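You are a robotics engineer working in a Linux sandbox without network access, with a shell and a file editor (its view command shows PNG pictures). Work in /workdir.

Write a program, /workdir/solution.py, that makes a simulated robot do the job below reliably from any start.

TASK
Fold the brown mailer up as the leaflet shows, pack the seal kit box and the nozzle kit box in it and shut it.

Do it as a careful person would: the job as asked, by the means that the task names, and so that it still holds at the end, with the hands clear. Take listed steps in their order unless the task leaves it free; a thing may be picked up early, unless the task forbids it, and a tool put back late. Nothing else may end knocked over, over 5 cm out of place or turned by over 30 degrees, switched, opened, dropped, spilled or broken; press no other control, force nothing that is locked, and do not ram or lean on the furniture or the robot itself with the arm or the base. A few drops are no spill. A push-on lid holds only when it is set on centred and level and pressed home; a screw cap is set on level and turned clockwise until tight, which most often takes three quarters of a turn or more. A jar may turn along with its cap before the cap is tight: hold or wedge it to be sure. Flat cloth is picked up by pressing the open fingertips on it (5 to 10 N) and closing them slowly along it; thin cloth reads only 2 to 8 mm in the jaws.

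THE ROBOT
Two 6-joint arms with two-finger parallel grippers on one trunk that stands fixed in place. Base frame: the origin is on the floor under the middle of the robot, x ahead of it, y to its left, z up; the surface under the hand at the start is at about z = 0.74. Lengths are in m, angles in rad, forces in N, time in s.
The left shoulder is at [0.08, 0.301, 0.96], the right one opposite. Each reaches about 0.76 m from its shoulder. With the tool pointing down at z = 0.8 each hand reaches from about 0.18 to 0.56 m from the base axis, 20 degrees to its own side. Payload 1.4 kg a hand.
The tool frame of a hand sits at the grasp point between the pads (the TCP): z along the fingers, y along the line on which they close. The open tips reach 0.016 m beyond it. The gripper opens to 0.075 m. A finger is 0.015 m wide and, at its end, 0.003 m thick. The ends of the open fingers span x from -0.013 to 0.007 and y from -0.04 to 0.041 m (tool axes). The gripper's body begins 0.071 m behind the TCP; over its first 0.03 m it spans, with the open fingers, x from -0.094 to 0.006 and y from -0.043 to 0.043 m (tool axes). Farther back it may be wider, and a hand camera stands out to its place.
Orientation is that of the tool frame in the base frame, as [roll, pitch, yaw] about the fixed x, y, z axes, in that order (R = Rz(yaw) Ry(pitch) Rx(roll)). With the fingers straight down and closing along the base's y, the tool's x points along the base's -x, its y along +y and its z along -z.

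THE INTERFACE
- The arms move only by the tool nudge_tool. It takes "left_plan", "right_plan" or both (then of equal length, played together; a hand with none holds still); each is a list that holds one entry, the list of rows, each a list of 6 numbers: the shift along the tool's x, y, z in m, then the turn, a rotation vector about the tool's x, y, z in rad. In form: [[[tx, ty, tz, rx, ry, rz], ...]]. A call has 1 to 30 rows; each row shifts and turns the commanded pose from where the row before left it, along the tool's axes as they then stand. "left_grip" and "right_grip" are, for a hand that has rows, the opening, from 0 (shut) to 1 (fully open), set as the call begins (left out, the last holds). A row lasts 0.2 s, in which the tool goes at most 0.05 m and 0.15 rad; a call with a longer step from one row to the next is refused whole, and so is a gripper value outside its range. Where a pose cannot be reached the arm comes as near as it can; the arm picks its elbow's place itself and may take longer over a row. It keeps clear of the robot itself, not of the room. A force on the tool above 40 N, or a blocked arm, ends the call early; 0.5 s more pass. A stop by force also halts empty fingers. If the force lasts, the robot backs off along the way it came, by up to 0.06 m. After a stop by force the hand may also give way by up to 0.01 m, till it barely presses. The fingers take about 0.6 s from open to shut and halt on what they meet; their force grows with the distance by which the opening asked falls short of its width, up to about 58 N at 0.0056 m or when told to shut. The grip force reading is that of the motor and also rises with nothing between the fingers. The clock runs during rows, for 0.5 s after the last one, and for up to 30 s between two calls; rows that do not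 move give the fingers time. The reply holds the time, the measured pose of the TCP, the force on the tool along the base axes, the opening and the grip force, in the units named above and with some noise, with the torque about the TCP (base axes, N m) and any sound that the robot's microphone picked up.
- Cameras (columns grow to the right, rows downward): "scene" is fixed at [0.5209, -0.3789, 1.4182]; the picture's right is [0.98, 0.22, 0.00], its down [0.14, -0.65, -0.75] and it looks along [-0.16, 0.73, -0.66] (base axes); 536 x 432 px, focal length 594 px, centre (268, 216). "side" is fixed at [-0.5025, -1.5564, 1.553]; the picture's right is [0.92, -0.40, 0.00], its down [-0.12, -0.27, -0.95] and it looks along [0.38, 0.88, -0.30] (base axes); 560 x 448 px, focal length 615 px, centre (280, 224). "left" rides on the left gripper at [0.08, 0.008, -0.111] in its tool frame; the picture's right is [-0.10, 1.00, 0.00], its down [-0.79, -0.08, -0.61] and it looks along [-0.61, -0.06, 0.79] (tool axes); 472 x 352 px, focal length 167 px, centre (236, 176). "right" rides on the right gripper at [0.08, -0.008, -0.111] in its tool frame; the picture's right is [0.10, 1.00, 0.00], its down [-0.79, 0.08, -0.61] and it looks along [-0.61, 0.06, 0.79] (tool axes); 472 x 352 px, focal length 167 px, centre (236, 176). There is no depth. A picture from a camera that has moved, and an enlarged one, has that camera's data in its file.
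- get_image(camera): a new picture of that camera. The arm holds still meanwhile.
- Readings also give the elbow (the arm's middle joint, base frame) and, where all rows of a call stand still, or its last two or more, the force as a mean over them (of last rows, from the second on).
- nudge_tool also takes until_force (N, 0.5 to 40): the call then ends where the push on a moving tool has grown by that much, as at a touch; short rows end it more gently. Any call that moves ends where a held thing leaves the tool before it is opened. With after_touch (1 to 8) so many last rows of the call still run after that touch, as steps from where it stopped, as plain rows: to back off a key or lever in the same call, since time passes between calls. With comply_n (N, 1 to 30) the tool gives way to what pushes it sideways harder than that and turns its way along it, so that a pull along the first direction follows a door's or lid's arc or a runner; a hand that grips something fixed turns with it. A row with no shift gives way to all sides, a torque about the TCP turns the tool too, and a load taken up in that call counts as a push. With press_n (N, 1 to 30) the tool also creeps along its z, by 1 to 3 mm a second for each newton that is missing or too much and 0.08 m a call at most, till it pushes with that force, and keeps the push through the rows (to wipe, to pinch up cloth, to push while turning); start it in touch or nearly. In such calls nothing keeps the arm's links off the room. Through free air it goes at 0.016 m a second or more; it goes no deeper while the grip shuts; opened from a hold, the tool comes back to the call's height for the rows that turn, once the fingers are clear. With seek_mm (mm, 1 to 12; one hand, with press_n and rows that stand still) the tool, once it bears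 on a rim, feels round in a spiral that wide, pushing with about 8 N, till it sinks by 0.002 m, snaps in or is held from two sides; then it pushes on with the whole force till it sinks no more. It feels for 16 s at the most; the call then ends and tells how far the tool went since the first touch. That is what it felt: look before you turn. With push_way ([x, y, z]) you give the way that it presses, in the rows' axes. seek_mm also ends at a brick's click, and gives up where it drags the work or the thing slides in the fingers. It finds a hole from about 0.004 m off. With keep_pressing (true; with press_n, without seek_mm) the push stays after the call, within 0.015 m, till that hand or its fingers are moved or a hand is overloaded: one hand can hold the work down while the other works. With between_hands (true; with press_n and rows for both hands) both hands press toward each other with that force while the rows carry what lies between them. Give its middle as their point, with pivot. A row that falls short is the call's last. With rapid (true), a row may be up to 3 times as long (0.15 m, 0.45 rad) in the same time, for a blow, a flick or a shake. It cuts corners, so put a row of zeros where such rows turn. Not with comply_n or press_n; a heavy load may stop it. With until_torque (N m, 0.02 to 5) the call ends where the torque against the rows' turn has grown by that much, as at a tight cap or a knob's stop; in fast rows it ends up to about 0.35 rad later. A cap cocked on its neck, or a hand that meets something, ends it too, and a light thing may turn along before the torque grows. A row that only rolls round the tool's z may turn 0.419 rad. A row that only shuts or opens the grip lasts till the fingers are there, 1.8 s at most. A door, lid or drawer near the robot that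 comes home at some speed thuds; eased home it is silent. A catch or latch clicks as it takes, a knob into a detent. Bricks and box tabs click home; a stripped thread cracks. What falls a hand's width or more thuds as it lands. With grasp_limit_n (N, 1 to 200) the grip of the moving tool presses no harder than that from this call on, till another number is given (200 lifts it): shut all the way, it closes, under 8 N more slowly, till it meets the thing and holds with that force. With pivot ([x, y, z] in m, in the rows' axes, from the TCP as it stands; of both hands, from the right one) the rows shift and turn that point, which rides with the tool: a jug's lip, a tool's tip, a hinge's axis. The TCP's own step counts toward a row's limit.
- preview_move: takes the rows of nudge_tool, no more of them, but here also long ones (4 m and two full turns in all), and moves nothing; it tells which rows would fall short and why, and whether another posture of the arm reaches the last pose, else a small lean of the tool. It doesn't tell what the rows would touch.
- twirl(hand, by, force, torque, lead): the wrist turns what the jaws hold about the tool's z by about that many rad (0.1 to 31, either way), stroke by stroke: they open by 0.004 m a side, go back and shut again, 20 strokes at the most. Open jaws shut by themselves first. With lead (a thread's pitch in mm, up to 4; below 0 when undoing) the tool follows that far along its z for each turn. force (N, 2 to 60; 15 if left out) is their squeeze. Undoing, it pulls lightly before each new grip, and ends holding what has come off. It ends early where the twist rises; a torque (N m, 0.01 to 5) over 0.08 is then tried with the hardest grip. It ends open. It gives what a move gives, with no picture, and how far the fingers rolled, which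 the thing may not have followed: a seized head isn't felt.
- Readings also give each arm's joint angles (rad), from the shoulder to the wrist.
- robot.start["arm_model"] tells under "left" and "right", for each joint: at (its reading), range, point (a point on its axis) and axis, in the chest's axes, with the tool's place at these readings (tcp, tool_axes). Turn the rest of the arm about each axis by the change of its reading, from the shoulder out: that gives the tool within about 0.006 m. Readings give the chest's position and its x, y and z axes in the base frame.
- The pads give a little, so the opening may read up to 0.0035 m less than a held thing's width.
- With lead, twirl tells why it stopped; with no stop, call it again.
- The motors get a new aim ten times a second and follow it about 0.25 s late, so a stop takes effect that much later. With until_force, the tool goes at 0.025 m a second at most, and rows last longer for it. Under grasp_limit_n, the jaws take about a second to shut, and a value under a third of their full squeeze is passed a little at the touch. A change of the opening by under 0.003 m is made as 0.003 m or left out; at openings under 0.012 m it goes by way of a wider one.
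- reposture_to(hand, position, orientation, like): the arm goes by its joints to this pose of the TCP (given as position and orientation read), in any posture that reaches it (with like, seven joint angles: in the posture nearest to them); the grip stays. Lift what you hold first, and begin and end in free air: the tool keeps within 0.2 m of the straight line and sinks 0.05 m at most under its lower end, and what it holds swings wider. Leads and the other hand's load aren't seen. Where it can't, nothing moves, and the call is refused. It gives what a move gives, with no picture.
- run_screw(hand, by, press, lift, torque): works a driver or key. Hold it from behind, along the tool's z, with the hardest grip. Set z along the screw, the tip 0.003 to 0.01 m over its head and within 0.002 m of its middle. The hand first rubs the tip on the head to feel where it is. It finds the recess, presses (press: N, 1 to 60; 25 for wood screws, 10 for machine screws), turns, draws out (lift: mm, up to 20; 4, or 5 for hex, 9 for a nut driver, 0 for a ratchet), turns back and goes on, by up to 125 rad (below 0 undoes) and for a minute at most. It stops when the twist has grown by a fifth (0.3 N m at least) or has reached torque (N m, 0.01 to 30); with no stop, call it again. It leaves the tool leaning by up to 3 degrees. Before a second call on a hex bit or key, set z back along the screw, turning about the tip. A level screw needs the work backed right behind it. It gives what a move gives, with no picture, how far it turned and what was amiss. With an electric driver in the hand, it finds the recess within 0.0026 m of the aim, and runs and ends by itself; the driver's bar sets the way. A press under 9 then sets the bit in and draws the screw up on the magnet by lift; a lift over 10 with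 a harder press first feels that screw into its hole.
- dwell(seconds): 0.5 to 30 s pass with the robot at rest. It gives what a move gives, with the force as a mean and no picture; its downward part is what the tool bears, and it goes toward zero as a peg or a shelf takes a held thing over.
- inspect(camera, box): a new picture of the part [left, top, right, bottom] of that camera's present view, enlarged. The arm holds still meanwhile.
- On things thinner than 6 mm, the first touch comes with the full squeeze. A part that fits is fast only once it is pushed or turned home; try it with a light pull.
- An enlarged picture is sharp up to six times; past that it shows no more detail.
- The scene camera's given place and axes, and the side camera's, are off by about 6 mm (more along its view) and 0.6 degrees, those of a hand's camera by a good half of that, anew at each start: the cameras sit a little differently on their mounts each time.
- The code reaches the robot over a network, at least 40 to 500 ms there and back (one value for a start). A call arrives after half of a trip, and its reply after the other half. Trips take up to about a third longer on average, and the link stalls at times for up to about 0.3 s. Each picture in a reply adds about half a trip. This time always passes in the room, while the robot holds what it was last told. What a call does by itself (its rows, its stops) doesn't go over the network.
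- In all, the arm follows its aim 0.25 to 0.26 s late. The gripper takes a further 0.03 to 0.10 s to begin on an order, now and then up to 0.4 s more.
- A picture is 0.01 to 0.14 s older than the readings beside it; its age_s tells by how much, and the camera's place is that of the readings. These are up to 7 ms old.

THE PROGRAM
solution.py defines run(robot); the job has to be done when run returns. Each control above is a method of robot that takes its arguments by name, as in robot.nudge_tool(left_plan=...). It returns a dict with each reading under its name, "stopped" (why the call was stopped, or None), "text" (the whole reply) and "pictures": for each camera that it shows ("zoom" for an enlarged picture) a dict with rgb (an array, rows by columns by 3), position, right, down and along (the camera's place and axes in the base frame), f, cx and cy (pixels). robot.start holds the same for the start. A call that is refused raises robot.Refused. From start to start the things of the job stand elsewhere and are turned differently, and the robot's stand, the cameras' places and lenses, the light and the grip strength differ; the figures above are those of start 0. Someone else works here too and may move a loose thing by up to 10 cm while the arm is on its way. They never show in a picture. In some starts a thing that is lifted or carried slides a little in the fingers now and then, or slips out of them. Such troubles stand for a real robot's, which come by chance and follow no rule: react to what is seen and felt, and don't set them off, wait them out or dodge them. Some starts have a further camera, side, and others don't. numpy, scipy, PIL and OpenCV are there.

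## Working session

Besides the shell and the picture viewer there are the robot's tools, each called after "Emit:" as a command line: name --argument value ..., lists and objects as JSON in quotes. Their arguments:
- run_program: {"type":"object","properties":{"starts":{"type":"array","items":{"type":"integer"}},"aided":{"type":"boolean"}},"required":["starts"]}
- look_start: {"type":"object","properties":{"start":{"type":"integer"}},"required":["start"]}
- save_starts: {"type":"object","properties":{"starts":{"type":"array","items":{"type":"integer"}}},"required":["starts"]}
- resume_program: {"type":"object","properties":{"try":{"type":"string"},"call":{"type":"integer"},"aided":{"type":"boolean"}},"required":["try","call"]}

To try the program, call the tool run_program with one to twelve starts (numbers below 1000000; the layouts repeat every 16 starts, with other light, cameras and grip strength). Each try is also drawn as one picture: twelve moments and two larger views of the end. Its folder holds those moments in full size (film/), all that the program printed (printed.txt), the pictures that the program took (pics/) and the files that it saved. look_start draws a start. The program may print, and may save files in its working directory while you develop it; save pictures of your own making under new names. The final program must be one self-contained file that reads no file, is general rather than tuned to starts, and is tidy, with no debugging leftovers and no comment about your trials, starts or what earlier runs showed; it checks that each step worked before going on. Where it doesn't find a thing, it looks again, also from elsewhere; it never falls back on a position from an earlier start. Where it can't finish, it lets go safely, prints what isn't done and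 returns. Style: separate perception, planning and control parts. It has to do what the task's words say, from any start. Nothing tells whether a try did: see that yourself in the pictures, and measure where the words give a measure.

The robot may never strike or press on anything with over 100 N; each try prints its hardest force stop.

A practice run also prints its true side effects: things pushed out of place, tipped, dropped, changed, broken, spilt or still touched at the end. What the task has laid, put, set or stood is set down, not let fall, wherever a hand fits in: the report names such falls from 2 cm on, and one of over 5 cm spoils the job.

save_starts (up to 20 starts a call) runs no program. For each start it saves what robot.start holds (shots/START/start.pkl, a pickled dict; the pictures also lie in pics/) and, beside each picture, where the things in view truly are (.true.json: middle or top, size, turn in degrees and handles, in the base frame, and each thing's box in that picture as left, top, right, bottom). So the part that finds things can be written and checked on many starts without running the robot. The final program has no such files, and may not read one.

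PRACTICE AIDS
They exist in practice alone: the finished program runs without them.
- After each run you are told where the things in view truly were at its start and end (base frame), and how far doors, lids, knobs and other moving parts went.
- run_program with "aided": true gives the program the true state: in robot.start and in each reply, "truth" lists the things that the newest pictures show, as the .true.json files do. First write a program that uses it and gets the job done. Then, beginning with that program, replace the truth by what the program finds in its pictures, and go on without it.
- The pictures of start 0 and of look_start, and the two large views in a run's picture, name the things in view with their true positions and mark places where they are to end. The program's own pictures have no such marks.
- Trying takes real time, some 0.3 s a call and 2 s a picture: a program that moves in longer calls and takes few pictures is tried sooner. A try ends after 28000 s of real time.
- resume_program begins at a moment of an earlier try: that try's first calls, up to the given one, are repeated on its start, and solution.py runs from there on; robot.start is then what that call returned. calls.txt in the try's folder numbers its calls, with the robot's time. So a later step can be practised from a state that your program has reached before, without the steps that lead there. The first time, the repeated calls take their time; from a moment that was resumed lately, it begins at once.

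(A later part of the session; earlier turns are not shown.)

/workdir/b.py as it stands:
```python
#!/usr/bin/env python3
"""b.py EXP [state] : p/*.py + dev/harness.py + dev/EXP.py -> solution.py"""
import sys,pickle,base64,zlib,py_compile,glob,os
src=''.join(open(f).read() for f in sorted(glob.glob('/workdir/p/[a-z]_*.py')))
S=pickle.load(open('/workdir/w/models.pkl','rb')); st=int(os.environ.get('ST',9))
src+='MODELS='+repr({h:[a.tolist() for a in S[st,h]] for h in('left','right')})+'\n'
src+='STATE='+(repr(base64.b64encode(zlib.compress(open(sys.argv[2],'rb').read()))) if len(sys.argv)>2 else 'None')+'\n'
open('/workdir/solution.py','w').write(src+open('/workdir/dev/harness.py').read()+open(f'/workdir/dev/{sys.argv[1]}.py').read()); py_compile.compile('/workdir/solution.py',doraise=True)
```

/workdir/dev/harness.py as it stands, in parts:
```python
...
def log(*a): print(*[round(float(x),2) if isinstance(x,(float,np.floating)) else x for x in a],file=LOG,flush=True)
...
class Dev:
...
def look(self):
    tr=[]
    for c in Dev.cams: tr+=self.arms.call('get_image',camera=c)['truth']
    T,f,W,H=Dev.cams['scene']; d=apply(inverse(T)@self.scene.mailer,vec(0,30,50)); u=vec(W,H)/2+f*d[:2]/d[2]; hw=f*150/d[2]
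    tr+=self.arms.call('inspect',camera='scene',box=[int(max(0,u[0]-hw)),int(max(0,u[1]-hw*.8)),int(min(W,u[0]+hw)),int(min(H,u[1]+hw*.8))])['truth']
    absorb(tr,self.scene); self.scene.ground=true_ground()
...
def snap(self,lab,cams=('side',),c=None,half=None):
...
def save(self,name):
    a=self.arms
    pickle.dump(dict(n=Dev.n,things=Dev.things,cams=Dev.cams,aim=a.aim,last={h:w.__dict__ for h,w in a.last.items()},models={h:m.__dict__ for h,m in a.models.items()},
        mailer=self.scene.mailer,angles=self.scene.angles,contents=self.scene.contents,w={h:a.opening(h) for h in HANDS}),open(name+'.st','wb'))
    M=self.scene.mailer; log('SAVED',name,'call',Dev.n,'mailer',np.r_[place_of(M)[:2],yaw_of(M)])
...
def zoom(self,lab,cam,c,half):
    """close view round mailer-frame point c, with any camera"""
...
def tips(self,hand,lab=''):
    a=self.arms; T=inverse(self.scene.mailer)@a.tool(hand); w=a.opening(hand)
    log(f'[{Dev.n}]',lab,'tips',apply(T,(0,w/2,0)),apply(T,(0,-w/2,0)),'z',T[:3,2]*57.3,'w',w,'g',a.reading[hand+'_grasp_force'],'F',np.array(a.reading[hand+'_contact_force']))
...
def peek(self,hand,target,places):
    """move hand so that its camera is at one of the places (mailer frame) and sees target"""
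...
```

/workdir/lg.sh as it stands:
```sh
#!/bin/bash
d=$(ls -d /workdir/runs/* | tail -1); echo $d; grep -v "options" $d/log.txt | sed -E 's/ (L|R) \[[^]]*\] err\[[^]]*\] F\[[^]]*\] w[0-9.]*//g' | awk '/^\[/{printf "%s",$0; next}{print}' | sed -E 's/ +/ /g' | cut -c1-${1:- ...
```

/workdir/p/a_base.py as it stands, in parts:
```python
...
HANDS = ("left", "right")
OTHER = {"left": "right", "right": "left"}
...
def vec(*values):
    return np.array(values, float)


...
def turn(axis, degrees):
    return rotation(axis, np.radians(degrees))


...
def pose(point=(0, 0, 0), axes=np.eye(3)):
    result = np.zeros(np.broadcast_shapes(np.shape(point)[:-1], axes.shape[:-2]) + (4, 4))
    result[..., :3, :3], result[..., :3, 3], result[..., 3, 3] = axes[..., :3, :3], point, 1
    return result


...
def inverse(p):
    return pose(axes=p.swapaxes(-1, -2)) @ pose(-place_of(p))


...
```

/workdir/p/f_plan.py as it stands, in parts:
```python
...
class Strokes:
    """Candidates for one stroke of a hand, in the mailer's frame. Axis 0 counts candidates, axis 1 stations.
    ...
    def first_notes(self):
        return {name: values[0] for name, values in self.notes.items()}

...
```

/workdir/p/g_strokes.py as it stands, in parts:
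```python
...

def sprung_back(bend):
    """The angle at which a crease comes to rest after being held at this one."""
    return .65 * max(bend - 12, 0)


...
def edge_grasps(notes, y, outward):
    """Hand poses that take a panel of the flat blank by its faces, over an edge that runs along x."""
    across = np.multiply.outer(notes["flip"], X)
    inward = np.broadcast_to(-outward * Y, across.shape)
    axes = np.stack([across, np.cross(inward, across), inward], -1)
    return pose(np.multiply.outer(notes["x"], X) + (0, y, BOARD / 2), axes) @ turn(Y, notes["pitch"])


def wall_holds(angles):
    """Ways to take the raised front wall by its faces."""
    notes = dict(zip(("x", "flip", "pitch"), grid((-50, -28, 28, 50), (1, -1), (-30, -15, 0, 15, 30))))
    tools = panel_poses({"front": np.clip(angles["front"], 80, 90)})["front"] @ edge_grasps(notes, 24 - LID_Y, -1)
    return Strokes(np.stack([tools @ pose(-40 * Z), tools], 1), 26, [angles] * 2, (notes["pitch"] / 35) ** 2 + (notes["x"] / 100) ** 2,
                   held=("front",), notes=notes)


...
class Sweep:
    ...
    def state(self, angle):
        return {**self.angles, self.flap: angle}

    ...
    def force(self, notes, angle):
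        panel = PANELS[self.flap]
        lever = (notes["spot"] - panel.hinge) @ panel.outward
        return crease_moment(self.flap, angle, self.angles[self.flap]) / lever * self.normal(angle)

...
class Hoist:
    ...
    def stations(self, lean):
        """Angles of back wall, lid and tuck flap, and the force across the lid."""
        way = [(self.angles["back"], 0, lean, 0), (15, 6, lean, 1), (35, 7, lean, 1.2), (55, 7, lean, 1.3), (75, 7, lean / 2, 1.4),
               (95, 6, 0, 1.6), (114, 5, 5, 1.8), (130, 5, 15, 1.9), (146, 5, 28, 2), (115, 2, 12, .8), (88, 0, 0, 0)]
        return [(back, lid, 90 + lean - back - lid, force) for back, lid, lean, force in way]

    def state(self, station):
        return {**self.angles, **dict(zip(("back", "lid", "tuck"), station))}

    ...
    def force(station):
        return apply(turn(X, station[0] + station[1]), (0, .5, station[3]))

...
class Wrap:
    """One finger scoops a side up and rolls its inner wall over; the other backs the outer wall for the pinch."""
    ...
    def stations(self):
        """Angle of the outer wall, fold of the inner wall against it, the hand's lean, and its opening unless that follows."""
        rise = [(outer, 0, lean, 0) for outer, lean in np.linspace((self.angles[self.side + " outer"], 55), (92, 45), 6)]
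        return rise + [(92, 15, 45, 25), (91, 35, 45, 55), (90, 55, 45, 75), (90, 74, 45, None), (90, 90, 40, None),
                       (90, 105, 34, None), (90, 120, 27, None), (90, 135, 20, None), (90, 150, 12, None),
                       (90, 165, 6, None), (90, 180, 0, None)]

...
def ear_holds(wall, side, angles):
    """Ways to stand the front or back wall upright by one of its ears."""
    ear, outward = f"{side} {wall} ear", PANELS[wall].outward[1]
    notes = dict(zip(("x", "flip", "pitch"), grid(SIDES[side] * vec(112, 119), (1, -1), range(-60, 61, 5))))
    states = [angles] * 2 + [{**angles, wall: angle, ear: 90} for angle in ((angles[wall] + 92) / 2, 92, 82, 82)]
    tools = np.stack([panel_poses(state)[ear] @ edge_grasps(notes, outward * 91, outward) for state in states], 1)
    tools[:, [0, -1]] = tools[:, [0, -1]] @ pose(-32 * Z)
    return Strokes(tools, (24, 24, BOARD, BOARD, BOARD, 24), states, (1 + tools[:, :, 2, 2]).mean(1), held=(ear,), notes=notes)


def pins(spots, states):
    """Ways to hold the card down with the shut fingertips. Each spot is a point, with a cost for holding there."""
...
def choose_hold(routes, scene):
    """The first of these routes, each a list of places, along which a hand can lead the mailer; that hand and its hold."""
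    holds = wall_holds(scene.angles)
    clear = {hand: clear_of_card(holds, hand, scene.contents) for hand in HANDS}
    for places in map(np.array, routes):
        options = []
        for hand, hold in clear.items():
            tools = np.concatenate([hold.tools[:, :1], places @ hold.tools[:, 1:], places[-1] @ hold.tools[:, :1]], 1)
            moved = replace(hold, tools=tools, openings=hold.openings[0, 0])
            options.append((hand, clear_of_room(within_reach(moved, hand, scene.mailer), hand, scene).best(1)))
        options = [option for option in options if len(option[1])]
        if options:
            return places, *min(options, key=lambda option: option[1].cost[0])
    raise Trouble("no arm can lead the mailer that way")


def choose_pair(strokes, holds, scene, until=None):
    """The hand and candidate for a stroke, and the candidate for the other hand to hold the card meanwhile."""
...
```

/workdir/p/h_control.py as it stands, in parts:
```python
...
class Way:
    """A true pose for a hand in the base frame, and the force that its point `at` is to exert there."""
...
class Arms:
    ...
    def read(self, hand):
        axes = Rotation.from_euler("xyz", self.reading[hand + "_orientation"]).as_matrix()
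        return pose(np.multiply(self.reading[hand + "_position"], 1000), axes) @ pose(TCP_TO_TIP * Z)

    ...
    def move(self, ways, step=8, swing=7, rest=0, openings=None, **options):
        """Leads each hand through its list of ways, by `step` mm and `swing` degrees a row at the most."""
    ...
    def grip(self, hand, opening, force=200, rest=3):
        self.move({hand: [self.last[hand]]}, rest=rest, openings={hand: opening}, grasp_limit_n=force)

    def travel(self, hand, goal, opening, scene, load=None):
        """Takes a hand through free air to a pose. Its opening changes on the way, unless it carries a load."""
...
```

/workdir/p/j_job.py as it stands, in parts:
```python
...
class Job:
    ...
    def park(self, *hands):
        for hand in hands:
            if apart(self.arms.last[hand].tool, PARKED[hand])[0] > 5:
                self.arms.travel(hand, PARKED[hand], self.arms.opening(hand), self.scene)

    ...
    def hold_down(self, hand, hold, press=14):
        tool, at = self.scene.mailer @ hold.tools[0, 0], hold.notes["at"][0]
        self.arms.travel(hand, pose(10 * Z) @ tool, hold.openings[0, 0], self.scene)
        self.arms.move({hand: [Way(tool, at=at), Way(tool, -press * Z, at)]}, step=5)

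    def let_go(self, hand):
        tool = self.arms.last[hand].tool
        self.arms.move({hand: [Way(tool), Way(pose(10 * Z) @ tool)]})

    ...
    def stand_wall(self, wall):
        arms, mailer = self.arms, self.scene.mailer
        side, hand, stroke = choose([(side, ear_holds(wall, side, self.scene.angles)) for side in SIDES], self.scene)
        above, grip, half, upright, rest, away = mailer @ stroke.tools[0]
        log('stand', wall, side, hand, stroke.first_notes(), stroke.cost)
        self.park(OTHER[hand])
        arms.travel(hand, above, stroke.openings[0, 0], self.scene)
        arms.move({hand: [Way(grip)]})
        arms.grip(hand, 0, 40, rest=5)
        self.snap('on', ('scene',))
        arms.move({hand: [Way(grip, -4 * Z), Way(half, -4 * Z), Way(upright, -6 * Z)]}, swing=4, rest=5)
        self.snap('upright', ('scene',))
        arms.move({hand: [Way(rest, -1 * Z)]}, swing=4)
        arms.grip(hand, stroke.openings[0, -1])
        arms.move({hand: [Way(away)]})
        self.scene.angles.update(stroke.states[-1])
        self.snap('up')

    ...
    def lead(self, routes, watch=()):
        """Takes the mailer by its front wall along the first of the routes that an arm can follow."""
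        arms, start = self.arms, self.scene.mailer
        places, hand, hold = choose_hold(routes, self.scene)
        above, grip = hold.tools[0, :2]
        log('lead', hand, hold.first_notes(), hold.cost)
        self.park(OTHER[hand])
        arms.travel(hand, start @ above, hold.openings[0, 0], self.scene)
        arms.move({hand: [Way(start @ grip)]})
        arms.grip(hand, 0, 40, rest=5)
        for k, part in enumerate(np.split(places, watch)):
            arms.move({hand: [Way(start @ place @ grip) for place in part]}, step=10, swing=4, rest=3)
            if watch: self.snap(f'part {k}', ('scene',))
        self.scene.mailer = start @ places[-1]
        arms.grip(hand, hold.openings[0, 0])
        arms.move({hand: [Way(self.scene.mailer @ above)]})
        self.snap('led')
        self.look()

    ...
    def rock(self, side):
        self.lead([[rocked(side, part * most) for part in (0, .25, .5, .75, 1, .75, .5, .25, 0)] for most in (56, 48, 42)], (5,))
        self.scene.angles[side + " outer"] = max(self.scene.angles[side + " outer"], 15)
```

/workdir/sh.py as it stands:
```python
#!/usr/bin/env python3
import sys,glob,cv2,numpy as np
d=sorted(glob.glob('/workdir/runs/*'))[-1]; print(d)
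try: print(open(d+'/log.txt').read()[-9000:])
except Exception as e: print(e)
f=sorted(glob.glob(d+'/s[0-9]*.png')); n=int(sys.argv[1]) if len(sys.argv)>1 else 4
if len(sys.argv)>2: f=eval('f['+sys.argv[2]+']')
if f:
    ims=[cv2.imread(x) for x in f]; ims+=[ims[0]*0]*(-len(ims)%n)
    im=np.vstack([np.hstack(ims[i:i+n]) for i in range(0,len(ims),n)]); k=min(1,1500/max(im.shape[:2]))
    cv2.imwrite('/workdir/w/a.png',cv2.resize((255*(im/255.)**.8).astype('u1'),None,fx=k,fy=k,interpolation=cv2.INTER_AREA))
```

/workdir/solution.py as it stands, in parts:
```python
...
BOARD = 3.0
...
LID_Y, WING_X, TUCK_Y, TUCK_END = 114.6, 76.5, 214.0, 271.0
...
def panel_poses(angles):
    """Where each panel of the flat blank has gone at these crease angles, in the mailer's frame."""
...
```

View /workdir/w/a.png

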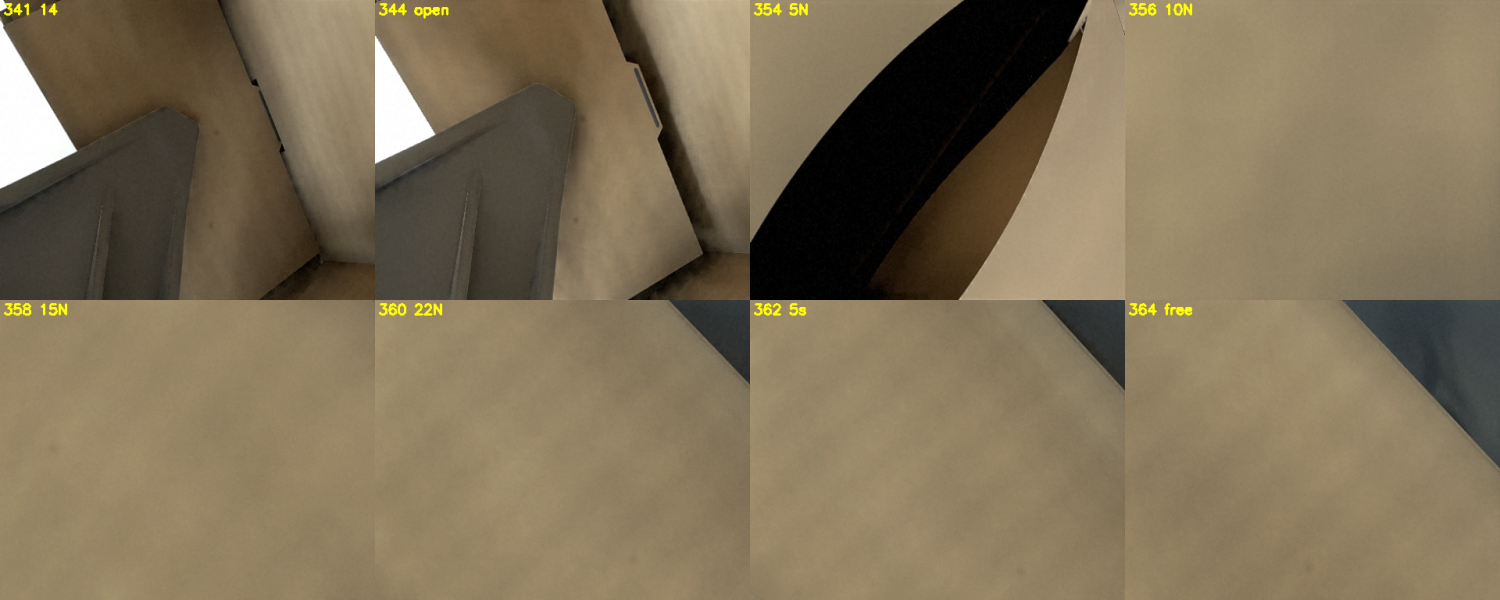

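```bash
cd /workdir && python3 - <<'E'
s=open('p/g_strokes.py').read()
s=s.replace("""    tools = panel_poses({"front": np.clip(angles["front"], 80, 90)})["front"] @ edge_grasps(notes, 24 - LID_Y, -1)
    return Strokes(np.stack([tools @ pose(-40 * Z), tools], 1), 26, [angles] * 2, (notes["pitch"] / 35) ** 2 + (notes["x"] / 100) ** 2,
                   held=("front",), notes=notes)
""","""    states = [{**angles, "front": angle} for angle in [np.clip(angles["front"], 80, 90)] * 2 + [UPRIGHT] * 2]
    tools = np.stack([panel_poses(state)["front"] @ edge_grasps(notes, 24 - LID_Y, -1) for state in states], 1)
    tools[:, [0, -1]] = tools[:, [0, -1]] @ pose(-40 * Z)
    return Strokes(tools, 26, states, (notes["pitch"] / 35) ** 2 + (notes["x"] / 100) ** 2, held=("front",), notes=notes)
""")
s=s.replace("""((angles[wall] + 92) / 2, 92, 82, 82)]""","""((angles[wall] + UPRIGHT) / 2, UPRIGHT, UPRIGHT)]""")
s=s.replace("(24, 24, BOARD, BOARD, BOARD, 24)","(24, 24, BOARD, BOARD, 24)")
s=s.replace("places @ hold.tools[:, 1:], places[-1] @ hold.tools[:, :1]], 1)","places @ hold.tools[:, 1:2], places[-1] @ hold.tools[:, 2:]], 1)")
s=s.replace("def sprung_back(bend):","UPRIGHT = 95        # a wall is stood up a little past the vertical\n\n\ndef sprung_back(bend):")
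open('p/g_strokes.py','w').write(s)
s=open('p/j_job.py').read()
s=s.replace("above, grip, half, upright, rest, away =","above, grip, half, upright, away =")
s=s.replace("        arms.move({hand: [Way(rest, -1 * Z)]}, swing=4)\n","        arms.move({hand: [Way(upright)]})\n")
s=s.replace("Way(upright, -6 * Z)]","Way(upright, -4 * Z)]")
s=s.replace("        self.scene.angles.update(stroke.states[-1])\n        self.snap('up')","        self.scene.angles.update(stroke.states[-1], **{wall: 87})\n        self.snap('up')")
s=s.replace("        above, grip = hold.tools[0, :2]\n","        above, grip, (upright, away) = *hold.tools[0, :2], start @ hold.tools[0, -2:]\n")
s=s.replace("""        arms.grip(hand, hold.openings[0, 0])
        arms.move({hand: [Way(self.scene.mailer @ above)]})
""","""        arms.move({hand: [Way(upright, -3 * Z)]}, swing=4, rest=3)
        arms.move({hand: [Way(upright)]})
        arms.grip(hand, hold.openings[0, 0])
        arms.move({hand: [Way(away)]})
""")
open('p/j_job.py','w').write(s)
E
cat > dev/e13.py <<'E'
def main(j):
    Dev.c,Dev.half=(0,0,70),220
    j.rock('left'); j.rock('right')
    Dev.c,Dev.half=(-90,0,50),130
    j.stand_wall('back'); j.park(*HANDS); j.look(); j.save('stood'); Dev.k=20
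    arms,mailer,wrap=j.arms,j.scene.mailer,Wrap('left',dict(j.scene.angles))
    def see(l): j.zoom(l,'right',(-76,0,14),40); j.tips('left')
    strokes=wrap.strokes(); spots=[(x,y,3,(x+20)/150) for x in(30,50) for y in(-38,-20,0,20)]
    hand,stroke,hold=choose_pair(strokes,pins(spots,strokes.states[2::3]),j.scene); notes=stroke.first_notes(); log(notes)
    j.hold_down(OTHER[hand],hold)
    arms.travel(hand,mailer@stroke.tools[0,0],0,j.scene); arms.move({hand:[Way(mailer@stroke.tools[0,1])]})
    for k,station in enumerate(wrap.stations()):
        tool,opening=wrap.tool(notes,station)
        arms.move({hand:[Way(mailer@tool,mailer[:3,:3]@wrap.force(station))]},step=9,openings={hand:opening},grasp_limit_n=200)
        if k in(9,11,13): j.snap(str(station[1]),('scene',))
        if k==14:
            j.scene.angles.update(wrap.state(station)); j.let_go('right')
            j.peek('right',(-80,0,3),[(x,y,z) for z in(90,110,130,150) for x in(60,90,120) for y in(0,-30,30)]); j.save('f150')
        if k>=14: see(str(station[1]))
    arms.move({hand:[Way(mailer@tool,-5*Z)]},openings={hand:0},rest=4,grasp_limit_n=30); see('pinch'); j.save('pinch')
    c=vec(-89.5,0,65)
    for a in(7,14,20):
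        arms.move({'left':[Way(mailer@pose(c)@turn(Y,a)@pose(-c)@tool,-6*Z)]},rest=2,swing=2.5); see(str(a))
    for w in(18,24,34): arms.grip('left',w); see(f'w{w}')
E
./b.py e13 runs/051_start9/ears.st && ./dry.py | tail -17
```

```text
lead left {'x': -28.0, 'flip': -1.0, 'pitch': 0.0} [0.1]
lead right {'x': 28.0, 'flip': 1.0, 'pitch': 0.0} [0.1]
stand back left left {'x': -112.0, 'flip': -1.0, 'pitch': -45.0} [1.8]
SAVED stood call 299 mailer [403.5 -19.2 -92.9]
   options left 5 [1.] 81
   options right 0 [] 0
{'y': -24.0, 'flip': -1.0, 'pitch': -20.0}
peek 9936 12 [120.   0.  90.]
SAVED f150 call 329 mailer [403.5 -19.2 -92.9]
SAVED pinch call 336 mailer [403.5 -19.2 -92.9]
took 6.99
```

Emit:
resume_program --try "runs/051_start9" --call 247 --aided true

```text
start 9: the program ran to its end; ended at 719 s after 102 calls; force stops 0; side effects: spares mailer left side is still touched; spares mailer left inner is still touched; picture: runs/056_start9/film.png
truly, at the start (base frame, m): brown mailer middle [0.389, -0.088, 0.741], turned -99.0 degrees; seal kit box middle [0.572, 0.161, 0.75], turned -174.0 degrees; brown mailer inside top [0.393, -0.089, 0.743], turned -99.0 degrees; nozzle kit box middle [0.255, -0.316, 0.75], turned -52.0 degrees; brown mailer right wall top middle [0.365, -0.241, 0.741], turned to -0.0 degrees (shut 90.0, open 0.0); brown mailer right inner wall middle [0.36, -0.275, 0.741], turned to -0.0 degrees (shut 90.0, open 0.0); brown mailer right front ear middle [0.292, -0.182, 0.741], turned to -0.0 degrees (shut 90.0, open 0.0); brown mailer right outer wall middle [0.371, -0.207, 0.741], turned to -0.0 degrees (shut 90.0, open 0.0); brown mailer right back ear middle [0.453, -0.207, 0.741], turned to 0.0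 degrees (shut 90.0, open 0.0); brown mailer front wall middle [0.308, -0.075, 0.741], turned to 0.0 degrees (shut 90.0, open 0.0); inlet valve middle [0.182, -0.37, 0.753], turned -135.0 degrees; inlet valve middle [0.224, -0.412, 0.753], turned -110.0 degrees; brown mailer back wall middle [0.471, -0.101, 0.741], turned to -0.0 degrees (shut 90.0, open 0.0); inlet valve middle [0.267, -0.455, 0.753], turned -85.0 degrees; brown mailer right lid wing middle [0.536, -0.213, 0.741], turned to 0.0 degrees (shut 90.0, open 0.0); brown mailer left front ear middle [0.325, 0.031, 0.741], turned to -0.0 degrees (shut 90.0, open 0.0)
truly, at the end (base frame, m): brown mailer middle [0.41, -0.018, 0.741], turned -92.0 degrees; seal kit box middle [0.574, 0.17, 0.75], turned 176.0 degrees; brown mailer inside top [0.414, -0.018, 0.743], turned -92.0 degrees; nozzle kit box middle [0.255, -0.316, 0.75], turned -52.0 degrees; brown mailer left inner wall middle [0.413, 0.057, 0.776], turned to 85.8 degrees (shut 90.0, open 0.0); brown mailer left outer wall middle [0.413, 0.07, 0.773], turned to 89.0 degrees (shut 90.0, open 0.0); brown mailer left front ear middle [0.383, 0.068, 0.772], turned to 89.3 degrees (shut 90.0, open 0.0); brown mailer left wall top middle [0.413, 0.067, 0.805], turned to 81.9 degrees (shut 90.0, open 0.0); brown mailer left back ear middle [0.444, 0.066, 0.773], turned to 89.3 degrees (shut 90.0, open 0.0); brown mailer front wall middle [0.358, -0.017, 0.773], turned to 87.6 degrees (shut 90.0, open 0.0); brown mailer right front ear middle [0.377, -0.101, 0.772], turned to 92.0 degrees (shut 90.0, open 0.0); brown mailer back wall middle [0.464, -0.02, 0.773], turned to 86.3 degrees (shut 90.0, open 0.0); brown mailer left lid wing middle [0.469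, 0.08, 0.854], turned to 0.1 degrees (shut 90.0, open 0.0); brown mailer lid middle [0.466, -0.02, 0.854], turned to 3.7 degrees (shut 90.0, open 0.0); brown mailer right back ear middle [0.438, -0.103, 0.773], turned to 92.8 degrees (shut 90.0, open 0.0); brown mailer right outer wall middle [0.406, -0.136, 0.753], turned to 21.7 degrees (shut 90.0, open 0.0)
truly, parts that move: brown mailer right wall top turns from 90 (shut) to 0 (open) degrees: -0 at the start, -0 to 2.2 on the way, 1.2 at the end; brown mailer right inner wall turns from 90 (shut) to 0 (open) degrees: -0 at the start, -0 to 1.1 on the way, 1 at the end; brown mailer right front ear turns from 90 (shut) to 0 (open) degrees: -0 at the start, -25.2 to 155.5 on the way, 92 at the end; brown mailer right outer wall turns from 90 (shut) to 0 (open) degrees: -0 at the start, -0 to 52.3 on the way, 21.7 at the end; brown mailer right back ear turns from 90 (shut) to 0 (open) degrees: 0 at the start, -24.4 to 156.8 on the way, 92.8 at the end; brown mailer front wall turns from 90 (shut) to 0 (open) degrees: 0 at the start, 0 to 147.2 on the way, 87.6 at the end; brown mailer back wall turns from 90 (shut) to 0 (open) degrees: -0 at the start, -0 to 146.6 on the way, 86.3 at the end; brown mailer right lid wing turns from 90 (shut) to 0 (open) degrees: 0 at the start, 0 to 0.3 on the way, 0.2 at the end
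```

```bash
cd /workdir && ./sh.py 4 '-12:' >/dev/null; ./lg.sh 200 | sed -E 's/ (lid|rbe|rfe|tuck|rt|ro)=[-0-9.]*//g'
```

```text
/workdir/runs/056_start9
lead left {'x': -28.0, 'flip': -1.0, 'pitch': 0.0} [0.1]
[253] part 0 dM=[-39.1 1. 0.2] tilt=56 front=80 lfe=93 lo=54 lt=2 lbe=89 back=69
[255] part 1 dM=[-1.2 2.8 -0.8] tilt=0 front=80 lfe=93 lo=24 lbe=89 back=69 lt=1
[260] led dM=[ 1.8 3.9 -0.6] tilt=0 front=88 lfe=93 lbe=89 lo=24 back=70 lt=1
lead right {'x': 28.0, 'flip': 1.0, 'pitch': 0.0} [0.1]
[272] part 0 dM=[38.6 0.4 0.1] tilt=56 front=88 lfe=93 back=70 ri=1 lbe=89 lo=24
[274] part 1 dM=[-1.1 0.6 0.1] tilt=0 front=88 lfe=93 back=70 lbe=89 ri=1 lo=24
[279] led dM=[-3.3 2.4 0.1] tilt=0 front=88 back=71 lfe=93 lbe=89 ri=1 lo=24
stand back left left {'x': -112.0, 'flip': -1.0, 'pitch': -45.0} [1.8]
[289] on dM=[ 0.9 0.2 -0.3] tilt=0 lbe=89 lo=24 lfe=93 lt=1 back=71 front=88
[291] upright dM=[ 0.9 0.5 -0.1] tilt=0 lbe=90 lfe=93 lo=24 lt=1 back=93 front=88
[295] up dM=[0.5 3.4 0.4] tilt=0 lfe=93 lbe=89 lo=24 lt=1 front=88 back=88
SAVED stood call 301 mailer [413.5 -18.9 -92.9]
{'y': 0.0, 'flip': -1.0, 'pitch': -40.0}
[318] 74 dM=[-0.1 -0.1 -0. ] tilt=0 lt=54 li=12 lo=90 lfe=93 front=88 lbe=90 back=88
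[321] 105 dM=[ 0. 0.1 -0.1] tilt=0 lt=80 li=12 lo=90 lfe=93 lbe=91 front=88 back=88
[324] 135 dM=[ 0. 0.1 -0.1] tilt=0 lt=99 lo=90 li=30 lbe=90 lfe=92 front=88 back=88
peek 9936 5 [120. -30. 130.]
SAVED f150 call 330 mailer [413.5 -18.9 -92.9]
 lo=90.4 li=46.9 lt=99.3 lbe=90.0 lfe=90.0 front=88.1 back=87.5
[331] tips [-87.3 10.1 31.4] [-58.2 10.4 38.1] z [ 9.2 38.8 -41.2] w 29.8 g 1.8 F [0.4 2.2 3.5] lo=89.8 li=61.1 lt=98.7 lbe=89.5 lfe=89.6 front=88.1 back=87.5
[333] tips [-83.5 9.3 32.8] [-63.1 9.3 35.5] z [ 5.5 38.6 -42. ] w 20.6 g 4.6 F [-2. 1.6 4.3] lo=89.1 li=63.0 lt=98.2 lbe=89.4 lfe=89.4 front=88.1 back=87.5
[335] tips [-78.3 12. 38.9] [-59.6 12.1 40.3] z [ 3.2 38.9 -41.9] w 18.7 g 46.2 F [-0.9 1.9 3.3] li=64.8 lo=89.1 lt=96.9 lbe=89.4 lfe=89.4 front=88.1 back=87.5
[337] tips [-80.4 9.6 33.1] [-61.7 9.8 34.5] z [ 2.8 38.4 -42.4] w 18.7 g 28.8 F [0.3 0.5 7.2]SAVED pinch call 337 mailer [413.5 -18.9 -92.9]
 li=71.4 lt=90.7 lo=90.4 lbe=90.0 lfe=90.0 front=88.1 back=87.5
[339] tips [-79.4 9.5 34.5] [-60.7 9.8 34.4] z [ -1. 38. -42.8] w 18.7 g 29.0 F [-1.7 1.8 9.1] li=74.2 lt=88.6 lo=90.5 lbe=94.4 lfe=94.6 front=88.0 back=87.3
[341] tips [-79. 12.7 36.4] [-59.2 13.2 34.8] z [ -4.4 38.2 -42.5] w 19.9 g 29.3 F [-2. 4.9 9.7] li=76.3 lt=87.1 lo=90.5 lbe=94.5 lfe=94.7 front=88.0 back=87.3
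[343] tips [-76. 14.6 39.9] [-54.9 15.2 36.7] z [ -7.4 38.6 -41.7] w 21.3 g 30.2 F [-1.5 4.9 9.9] li=78.0 lt=85.9 lo=90.5 lbe=94.5 lfe=94.7 front=88.0 back=87.3
[345] tips [-75.7 14.6 40. ] [-55. 15.2 36.9] z [ -7.4 38.6 -41.7] w 21.0 g 27.8 F [-2.2 2.8 10.5] li=95.3 lo=90.5 lt=74.4 lfe=93.7 lbe=92.9 front=87.7 back=86.7
[347] tips [-87.6 8.1 28.4] [-63. 8.8 22.8] z [-10.6 37.7 -41.8] w 25.2 g 7.2 F [ 0. -0.9 3.5] li=85.8 lo=89.0 lfe=89.3 lt=81.9 lbe=89.3 front=87.6 back=86.3
[349] tips [-101.5 -0.7 25.3] [-68.5 -0.8 16. ] z [-12. 36.2 -42.7] w 34.3 g 1.2 F [ 0. -0.4 3.8]took 144.96
```

View /workdir/w/a.png

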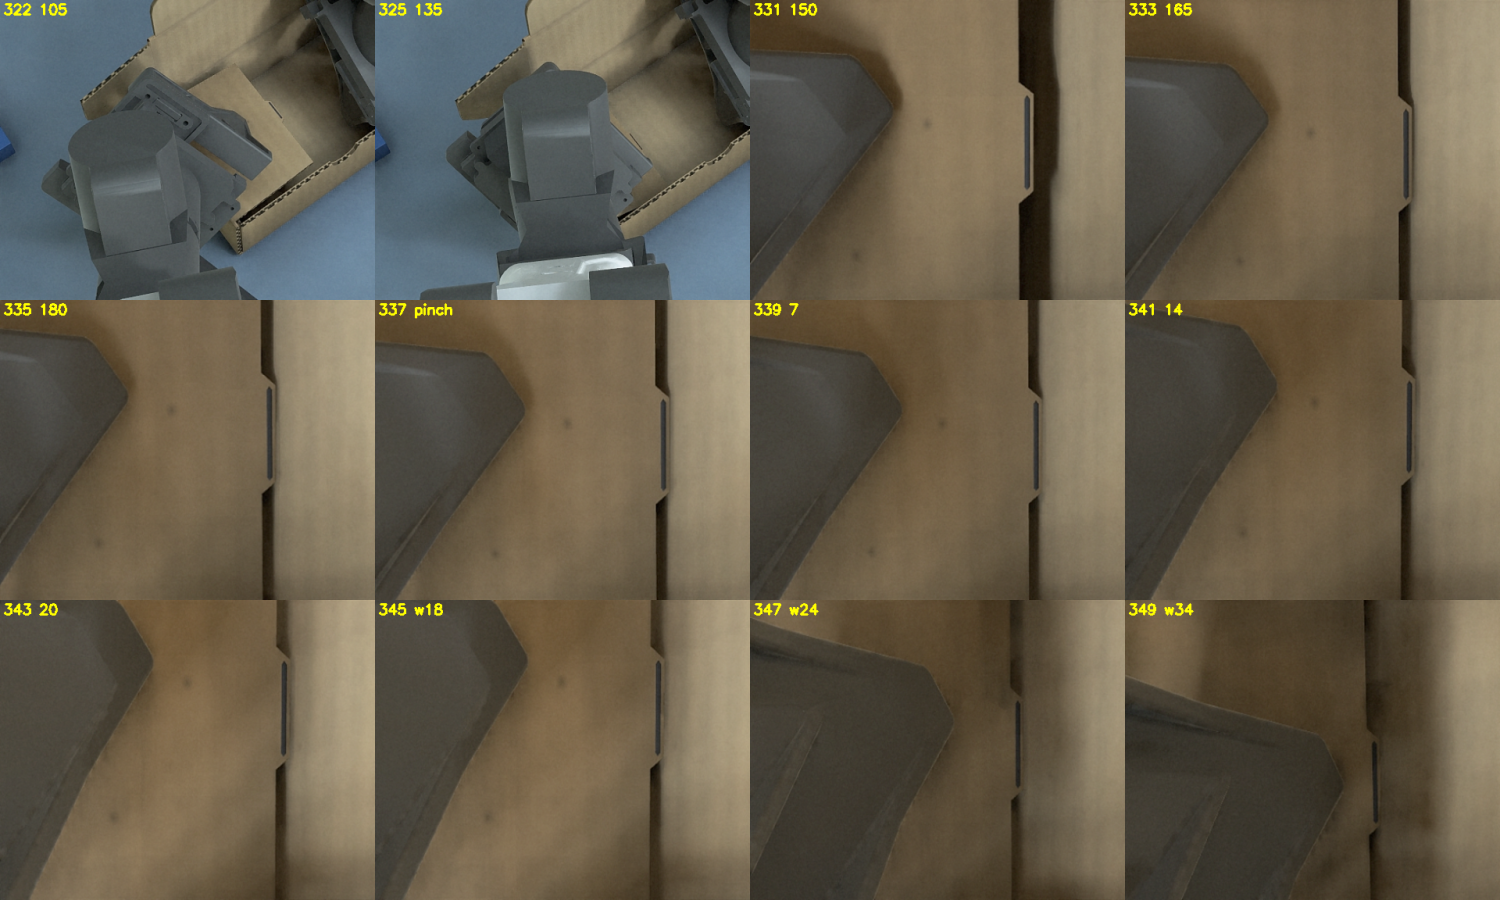

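```bash
cd /workdir && cat > dev/e14.py <<'E'
def main(j):
    arms,mailer,wrap=j.arms,j.scene.mailer,Wrap('left',dict(j.scene.angles)); notes={'y':np.array(0.),'flip':np.array(-1.),'pitch':np.array(-40.)}
    def see(l): j.zoom(l,'right',(-76,0,14),40); j.tips('left')
    wrap.REACH=214
    for f in(150,160,165,170,175,180):
        tool,w=wrap.tool(notes,(90,f,(180-f)*.25,None)); arms.move({'left':[Way(mailer@tool)]},openings={'left':w},rest=2); see(str(f))
    arms.grip('left',0,25); see('pinch'); j.save('pinch')
    arms.grip('left',14); see('14')
    arms.grip('left',24); see('24'); j.save('open')
E
./b.py e14 runs/056_start9/f150.st && ./dry.py | tail -3
```

```text
SAVED open call 348 mailer [413.5 -18.9 -92.9]
took 0.15
```

Emit:
resume_program --try "runs/056_start9" --call 330 --aided true

```text
start 9: the program ran to its end; ended at 719 s after 18 calls; force stops 0; side effects: none; picture: runs/057_start9/film.png
truly, at the start (base frame, m): brown mailer middle [0.389, -0.088, 0.741], turned -99.0 degrees; seal kit box middle [0.572, 0.161, 0.75], turned -174.0 degrees; brown mailer inside top [0.393, -0.089, 0.743], turned -99.0 degrees; nozzle kit box middle [0.255, -0.316, 0.75], turned -52.0 degrees; brown mailer right wall top middle [0.365, -0.241, 0.741], turned to -0.0 degrees (shut 90.0, open 0.0); brown mailer right inner wall middle [0.36, -0.275, 0.741], turned to -0.0 degrees (shut 90.0, open 0.0); brown mailer right front ear middle [0.292, -0.182, 0.741], turned to -0.0 degrees (shut 90.0, open 0.0); brown mailer right outer wall middle [0.371, -0.207, 0.741], turned to -0.0 degrees (shut 90.0, open 0.0); brown mailer right back ear middle [0.453, -0.207, 0.741], turned to 0.0 degrees (shut 90.0, open 0.0); brown mailer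 front wall middle [0.308, -0.075, 0.741], turned to 0.0 degrees (shut 90.0, open 0.0); inlet valve middle [0.182, -0.37, 0.753], turned -135.0 degrees; inlet valve middle [0.224, -0.412, 0.753], turned -110.0 degrees; brown mailer back wall middle [0.471, -0.101, 0.741], turned to -0.0 degrees (shut 90.0, open 0.0); inlet valve middle [0.267, -0.455, 0.753], turned -85.0 degrees; brown mailer right lid wing middle [0.536, -0.213, 0.741], turned to 0.0 degrees (shut 90.0, open 0.0); brown mailer left front ear middle [0.325, 0.031, 0.741], turned to -0.0 degrees (shut 90.0, open 0.0)
truly, at the end (base frame, m): brown mailer middle [0.414, -0.02, 0.741], turned -93.0 degrees; seal kit box middle [0.574, 0.17, 0.75], turned 176.0 degrees; brown mailer inside top [0.417, -0.02, 0.743], turned -93.0 degrees; nozzle kit box middle [0.255, -0.316, 0.75], turned -52.0 degrees; brown mailer left outer wall middle [0.418, 0.069, 0.773], turned to 89.6 degrees (shut 90.0, open 0.0); brown mailer left inner wall middle [0.418, 0.06, 0.776], turned to 104.7 degrees (shut 90.0, open 0.0); brown mailer left front ear middle [0.388, 0.067, 0.772], turned to 89.4 degrees (shut 90.0, open 0.0); brown mailer left back ear middle [0.449, 0.063, 0.773], turned to 89.4 degrees (shut 90.0, open 0.0); brown mailer left wall top middle [0.418, 0.065, 0.806], turned to 70.5 degrees (shut 90.0, open 0.0); brown mailer front wall middle [0.361, -0.017, 0.773], turned to 88.0 degrees (shut 90.0, open 0.0); brown mailer right front ear middle [0.379, -0.102, 0.772], turned to 91.8 degrees (shut 90.0, open 0.0); brown mailer back wall middle [0.467, -0.023, 0.773], turned to 86.7 degrees (shut 90.0, open 0.0); brown mailer left lid wing middle [0.474, 0.077, 0.854], turned to 0.1 degrees (shut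 90.0, open 0.0); brown mailer lid middle [0.468, -0.023, 0.854], turned to 3.8 degrees (shut 90.0, open 0.0); brown mailer right back ear middle [0.44, -0.105, 0.773], turned to 92.7 degrees (shut 90.0, open 0.0); brown mailer right outer wall middle [0.407, -0.138, 0.753], turned to 20.5 degrees (shut 90.0, open 0.0)
truly, parts that move: brown mailer right wall top turns from 90 (shut) to 0 (open) degrees: -0 at the start, -0 to 2.2 on the way, 1.2 at the end; brown mailer right inner wall turns from 90 (shut) to 0 (open) degrees: -0 at the start, -0 to 1.1 on the way, 1 at the end; brown mailer right front ear turns from 90 (shut) to 0 (open) degrees: -0 at the start, -0 to 92.8 on the way, 91.8 at the end; brown mailer right outer wall turns from 90 (shut) to 0 (open) degrees: -0 at the start, -0 to 52.3 on the way, 20.5 at the end; brown mailer right back ear turns from 90 (shut) to 0 (open) degrees: 0 at the start, 0 to 93.6 on the way, 92.7 at the end; brown mailer front wall turns from 90 (shut) to 0 (open) degrees: 0 at the start, 0 to 92.7 on the way, 88 at the end; brown mailer back wall turns from 90 (shut) to 0 (open) degrees: -0 at the start, -0 to 92.7 on the way, 86.7 at the end; brown mailer right lid wing turns from 90 (shut) to 0 (open) degrees: 0 at the start, 0 to 0.2 on the way, 0.2 at the end
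```

```bash
cd /workdir && ./sh.py 5 | sed -E 's/ (lid|rbe|rfe|tuck|rt|ro)=[-0-9.]*//g' | cut -c1-200
```

```text
/workdir/runs/057_start9
       li=47.7 lo=89.1 lt=98.2 lfe=90.0 lbe=89.4 front=88.1 back=87.5
[332]  tips [-85.9   9.7  21.1] [-48.5   9.8  26.9] z [  6.3  38.7 -41.8] w 37.9 g 0.9 F [-0.2  1.1  3.1]
       li=58.6 lo=89.0 lfe=89.4 lbe=89.3 lt=98.2 front=88.1 back=87.4
[334]  tips [-83.5   9.   18.1] [-54.2   9.1  21.4] z [  4.7  38.5 -42.2] w 29.5 g 1.2 F [ 0.9 -0.1  1.1]
       li=77.0 lo=88.8 lfe=89.3 lbe=89.3 lt=85.9 front=88.0 back=87.2
[336]  tips [-82.9   8.   17.8] [-58.3   8.1  20.2] z [  3.9  38.2 -42.6] w 24.8 g 0.5 F [-0.5  0.4  1.6]
       lo=89.5 li=103.1 lfe=89.4 lbe=89.4 lt=71.2 front=88.0 back=87.1
[338]  tips [-85.2   4.7  12.9] [-65.7   4.7  14.1] z [  2.7  37.5 -43.3] w 19.5 g 0.2 F [-1.2  1.5  1.1]
       lo=89.5 li=103.1 lfe=89.4 lbe=89.4 lt=71.3 front=88.0 back=87.0
[340]  tips [-83.8   4.9  13.5] [-69.1   4.9  14.1] z [  2.   37.7 -43.1] w 14.7 g 1.3 F [-0.7  1.1  1. ]
       lo=89.9 li=108.8 lfe=89.5 lbe=89.5 lt=69.6 front=88.0 back=86.9
[342]  tips [-85.4   4.3  13.7] [-75.1   4.3  13.9] z [  0.5  37.7 -43.1] w 10.3 g 7.0 F [-0.1  0.6  1.9]
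       lo=90.0 li=112.0 lfe=89.6 lbe=89.6 lt=68.0 front=88.0 back=86.7
[344]  tips [-85.4   4.6  13.7] [-76.7   4.6  13.8] z [  0.5  37.7 -43.1] w 8.7 g 22.6 F [-0.6 -0.4 -0.1]
SAVED pinch call 344 mailer [413.5 -18.9 -92.9]
       lo=89.6 li=104.7 lfe=89.4 lbe=89.4 lt=70.4 front=88.0 back=86.7
[346]  tips [-88.4   4.7  13.6] [-74.5   4.8  13.8] z [  0.4  37.7 -43.1] w 13.9 g 0.6 F [-0.1  0.1  1.3]
       lo=89.6 li=104.7 lfe=89.4 lbe=89.4 lt=70.5 front=88.0 back=86.7
[348]  tips [-94.1   3.   12.4] [-70.1   3.1  12.6] z [  0.2  37.3 -43.5] w 24.0 g 0.0 F [0.5 0.2 0.3]
SAVED open call 348 mailer [413.5 -18.9 -92.9]
took 17.31
```

View /workdir/w/a.png

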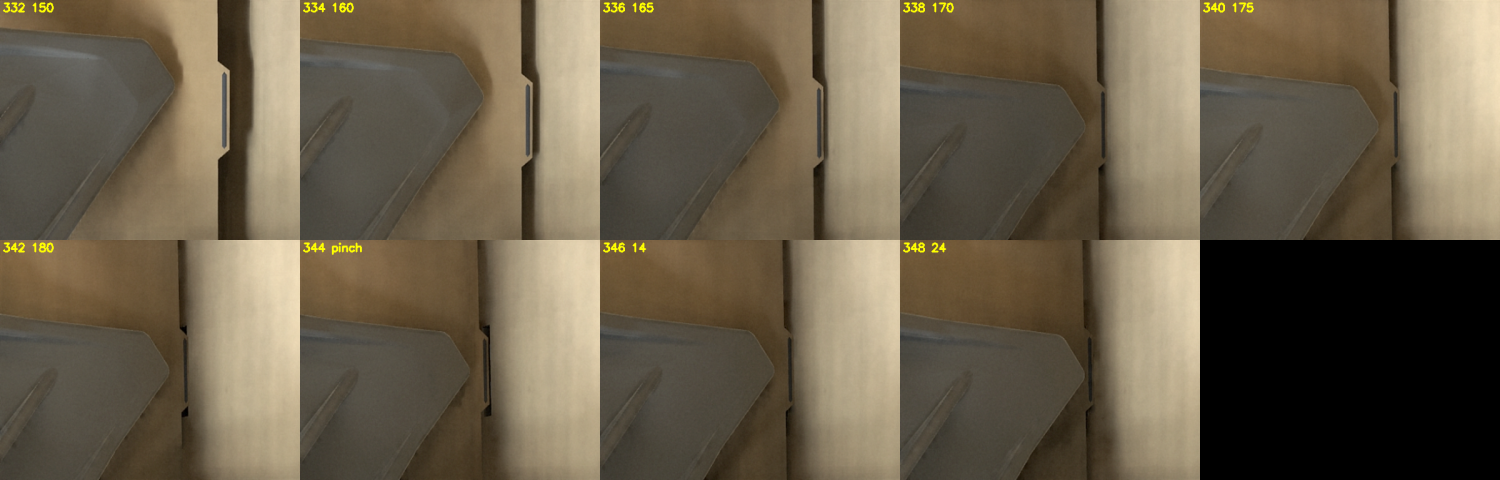

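```bash
cd /workdir && cat > dev/e12.py <<'E'
def main(j):
    arms,mailer=j.arms,j.scene.mailer
    def see(l): j.zoom(l,'right',(-76,0,14),40); j.tips('left')
    T=inverse(mailer)@arms.tool('left'); c=vec(T[0,3]-4.5,0,65)
    arms.move({'left':[Way(mailer@T,-10*Z)]},rest=2,grasp_limit_n=25); see('down')
    for a in(6,12,18,24):
        arms.move({'left':[Way(mailer@pose(c)@turn(Y,a)@pose(-c)@T,-10*Z)]},rest=2,swing=2.5); see(str(a))
    j.save('rolled')
    for f in(12,5):
        arms.grip('left',0,f,rest=5); see(f'{f}N')
    arms.grip('left',45); see('open')
    arms.move({'left':[Way(arms.tool('left'))]},rest=2); see('rest'); j.save('open')
E
./b.py e12 runs/057_start9/pinch.st && ./dry.py | tail -1
```

```text
(no output)
```

Emit:
resume_program --try "runs/057_start9" --call 344 --aided true

```text
start 9: the program ran to its end; ended at 732 s after 18 calls; force stops 0; side effects: spares mailer is still touched; picture: runs/058_start9/film.png
truly, at the start (base frame, m): brown mailer middle [0.389, -0.088, 0.741], turned -99.0 degrees; seal kit box middle [0.572, 0.161, 0.75], turned -174.0 degrees; brown mailer inside top [0.393, -0.089, 0.743], turned -99.0 degrees; nozzle kit box middle [0.255, -0.316, 0.75], turned -52.0 degrees; brown mailer right wall top middle [0.365, -0.241, 0.741], turned to -0.0 degrees (shut 90.0, open 0.0); brown mailer right inner wall middle [0.36, -0.275, 0.741], turned to -0.0 degrees (shut 90.0, open 0.0); brown mailer right front ear middle [0.292, -0.182, 0.741], turned to -0.0 degrees (shut 90.0, open 0.0); brown mailer right outer wall middle [0.371, -0.207, 0.741], turned to -0.0 degrees (shut 90.0, open 0.0); brown mailer right back ear middle [0.453, -0.207, 0.741], turned to 0.0 degrees (shut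 90.0, open 0.0); brown mailer front wall middle [0.308, -0.075, 0.741], turned to 0.0 degrees (shut 90.0, open 0.0); inlet valve middle [0.182, -0.37, 0.753], turned -135.0 degrees; inlet valve middle [0.224, -0.412, 0.753], turned -110.0 degrees; brown mailer back wall middle [0.471, -0.101, 0.741], turned to -0.0 degrees (shut 90.0, open 0.0); inlet valve middle [0.267, -0.455, 0.753], turned -85.0 degrees; brown mailer right lid wing middle [0.536, -0.213, 0.741], turned to 0.0 degrees (shut 90.0, open 0.0); brown mailer left front ear middle [0.325, 0.031, 0.741], turned to -0.0 degrees (shut 90.0, open 0.0)
truly, at the end (base frame, m): brown mailer middle [0.414, -0.034, 0.741], turned -96.0 degrees; seal kit box middle [0.574, 0.17, 0.75], turned 176.0 degrees; brown mailer inside top [0.418, -0.034, 0.743], turned -96.0 degrees; nozzle kit box middle [0.255, -0.316, 0.75], turned -52.0 degrees; brown mailer left outer wall middle [0.423, 0.054, 0.773], turned to 89.6 degrees (shut 90.0, open 0.0); brown mailer left inner wall middle [0.422, 0.047, 0.775], turned to 97.4 degrees (shut 90.0, open 0.0); brown mailer left front ear middle [0.393, 0.054, 0.772], turned to 89.4 degrees (shut 90.0, open 0.0); brown mailer left back ear middle [0.452, 0.048, 0.772], turned to 89.4 degrees (shut 90.0, open 0.0); brown mailer left wall top middle [0.422, 0.051, 0.805], turned to 81.8 degrees (shut 90.0, open 0.0); brown mailer front wall middle [0.362, -0.029, 0.773], turned to 88.2 degrees (shut 90.0, open 0.0); brown mailer back wall middle [0.466, -0.039, 0.773], turned to 88.1 degrees (shut 90.0, open 0.0); brown mailer right front ear middle [0.376, -0.115, 0.772], turned to 91.8 degrees (shut 90.0, open 0.0); brown mailer left lid wing middle [0.475, 0.061, 0.854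], turned to 0.1 degrees (shut 90.0, open 0.0); brown mailer lid middle [0.466, -0.039, 0.854], turned to 3.8 degrees (shut 90.0, open 0.0); brown mailer right back ear middle [0.436, -0.12, 0.772], turned to 92.7 degrees (shut 90.0, open 0.0); brown mailer right outer wall middle [0.403, -0.151, 0.753], turned to 20.7 degrees (shut 90.0, open 0.0)
truly, parts that move: brown mailer right wall top turns from 90 (shut) to 0 (open) degrees: -0 at the start, -0 to 1.2 on the way, 0.6 at the end; brown mailer right inner wall turns from 90 (shut) to 0 (open) degrees: -0 at the start, -0 to -0 on the way, -0 at the end; brown mailer right front ear turns from 90 (shut) to 0 (open) degrees: -0 at the start, -0 to 92.1 on the way, 91.8 at the end; brown mailer right outer wall turns from 90 (shut) to 0 (open) degrees: -0 at the start, -0 to 23.1 on the way, 20.7 at the end; brown mailer right back ear turns from 90 (shut) to 0 (open) degrees: 0 at the start, 0 to 92.9 on the way, 92.7 at the end; brown mailer front wall turns from 90 (shut) to 0 (open) degrees: 0 at the start, 0 to 88.2 on the way, 88.2 at the end; brown mailer back wall turns from 90 (shut) to 0 (open) degrees: -0 at the start, -0 to 88.1 on the way, 88.1 at the end; brown mailer right lid wing turns from 90 (shut) to 0 (open) degrees: 0 at the start, 0 to 0.2 on the way, 0.2 at the end
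```

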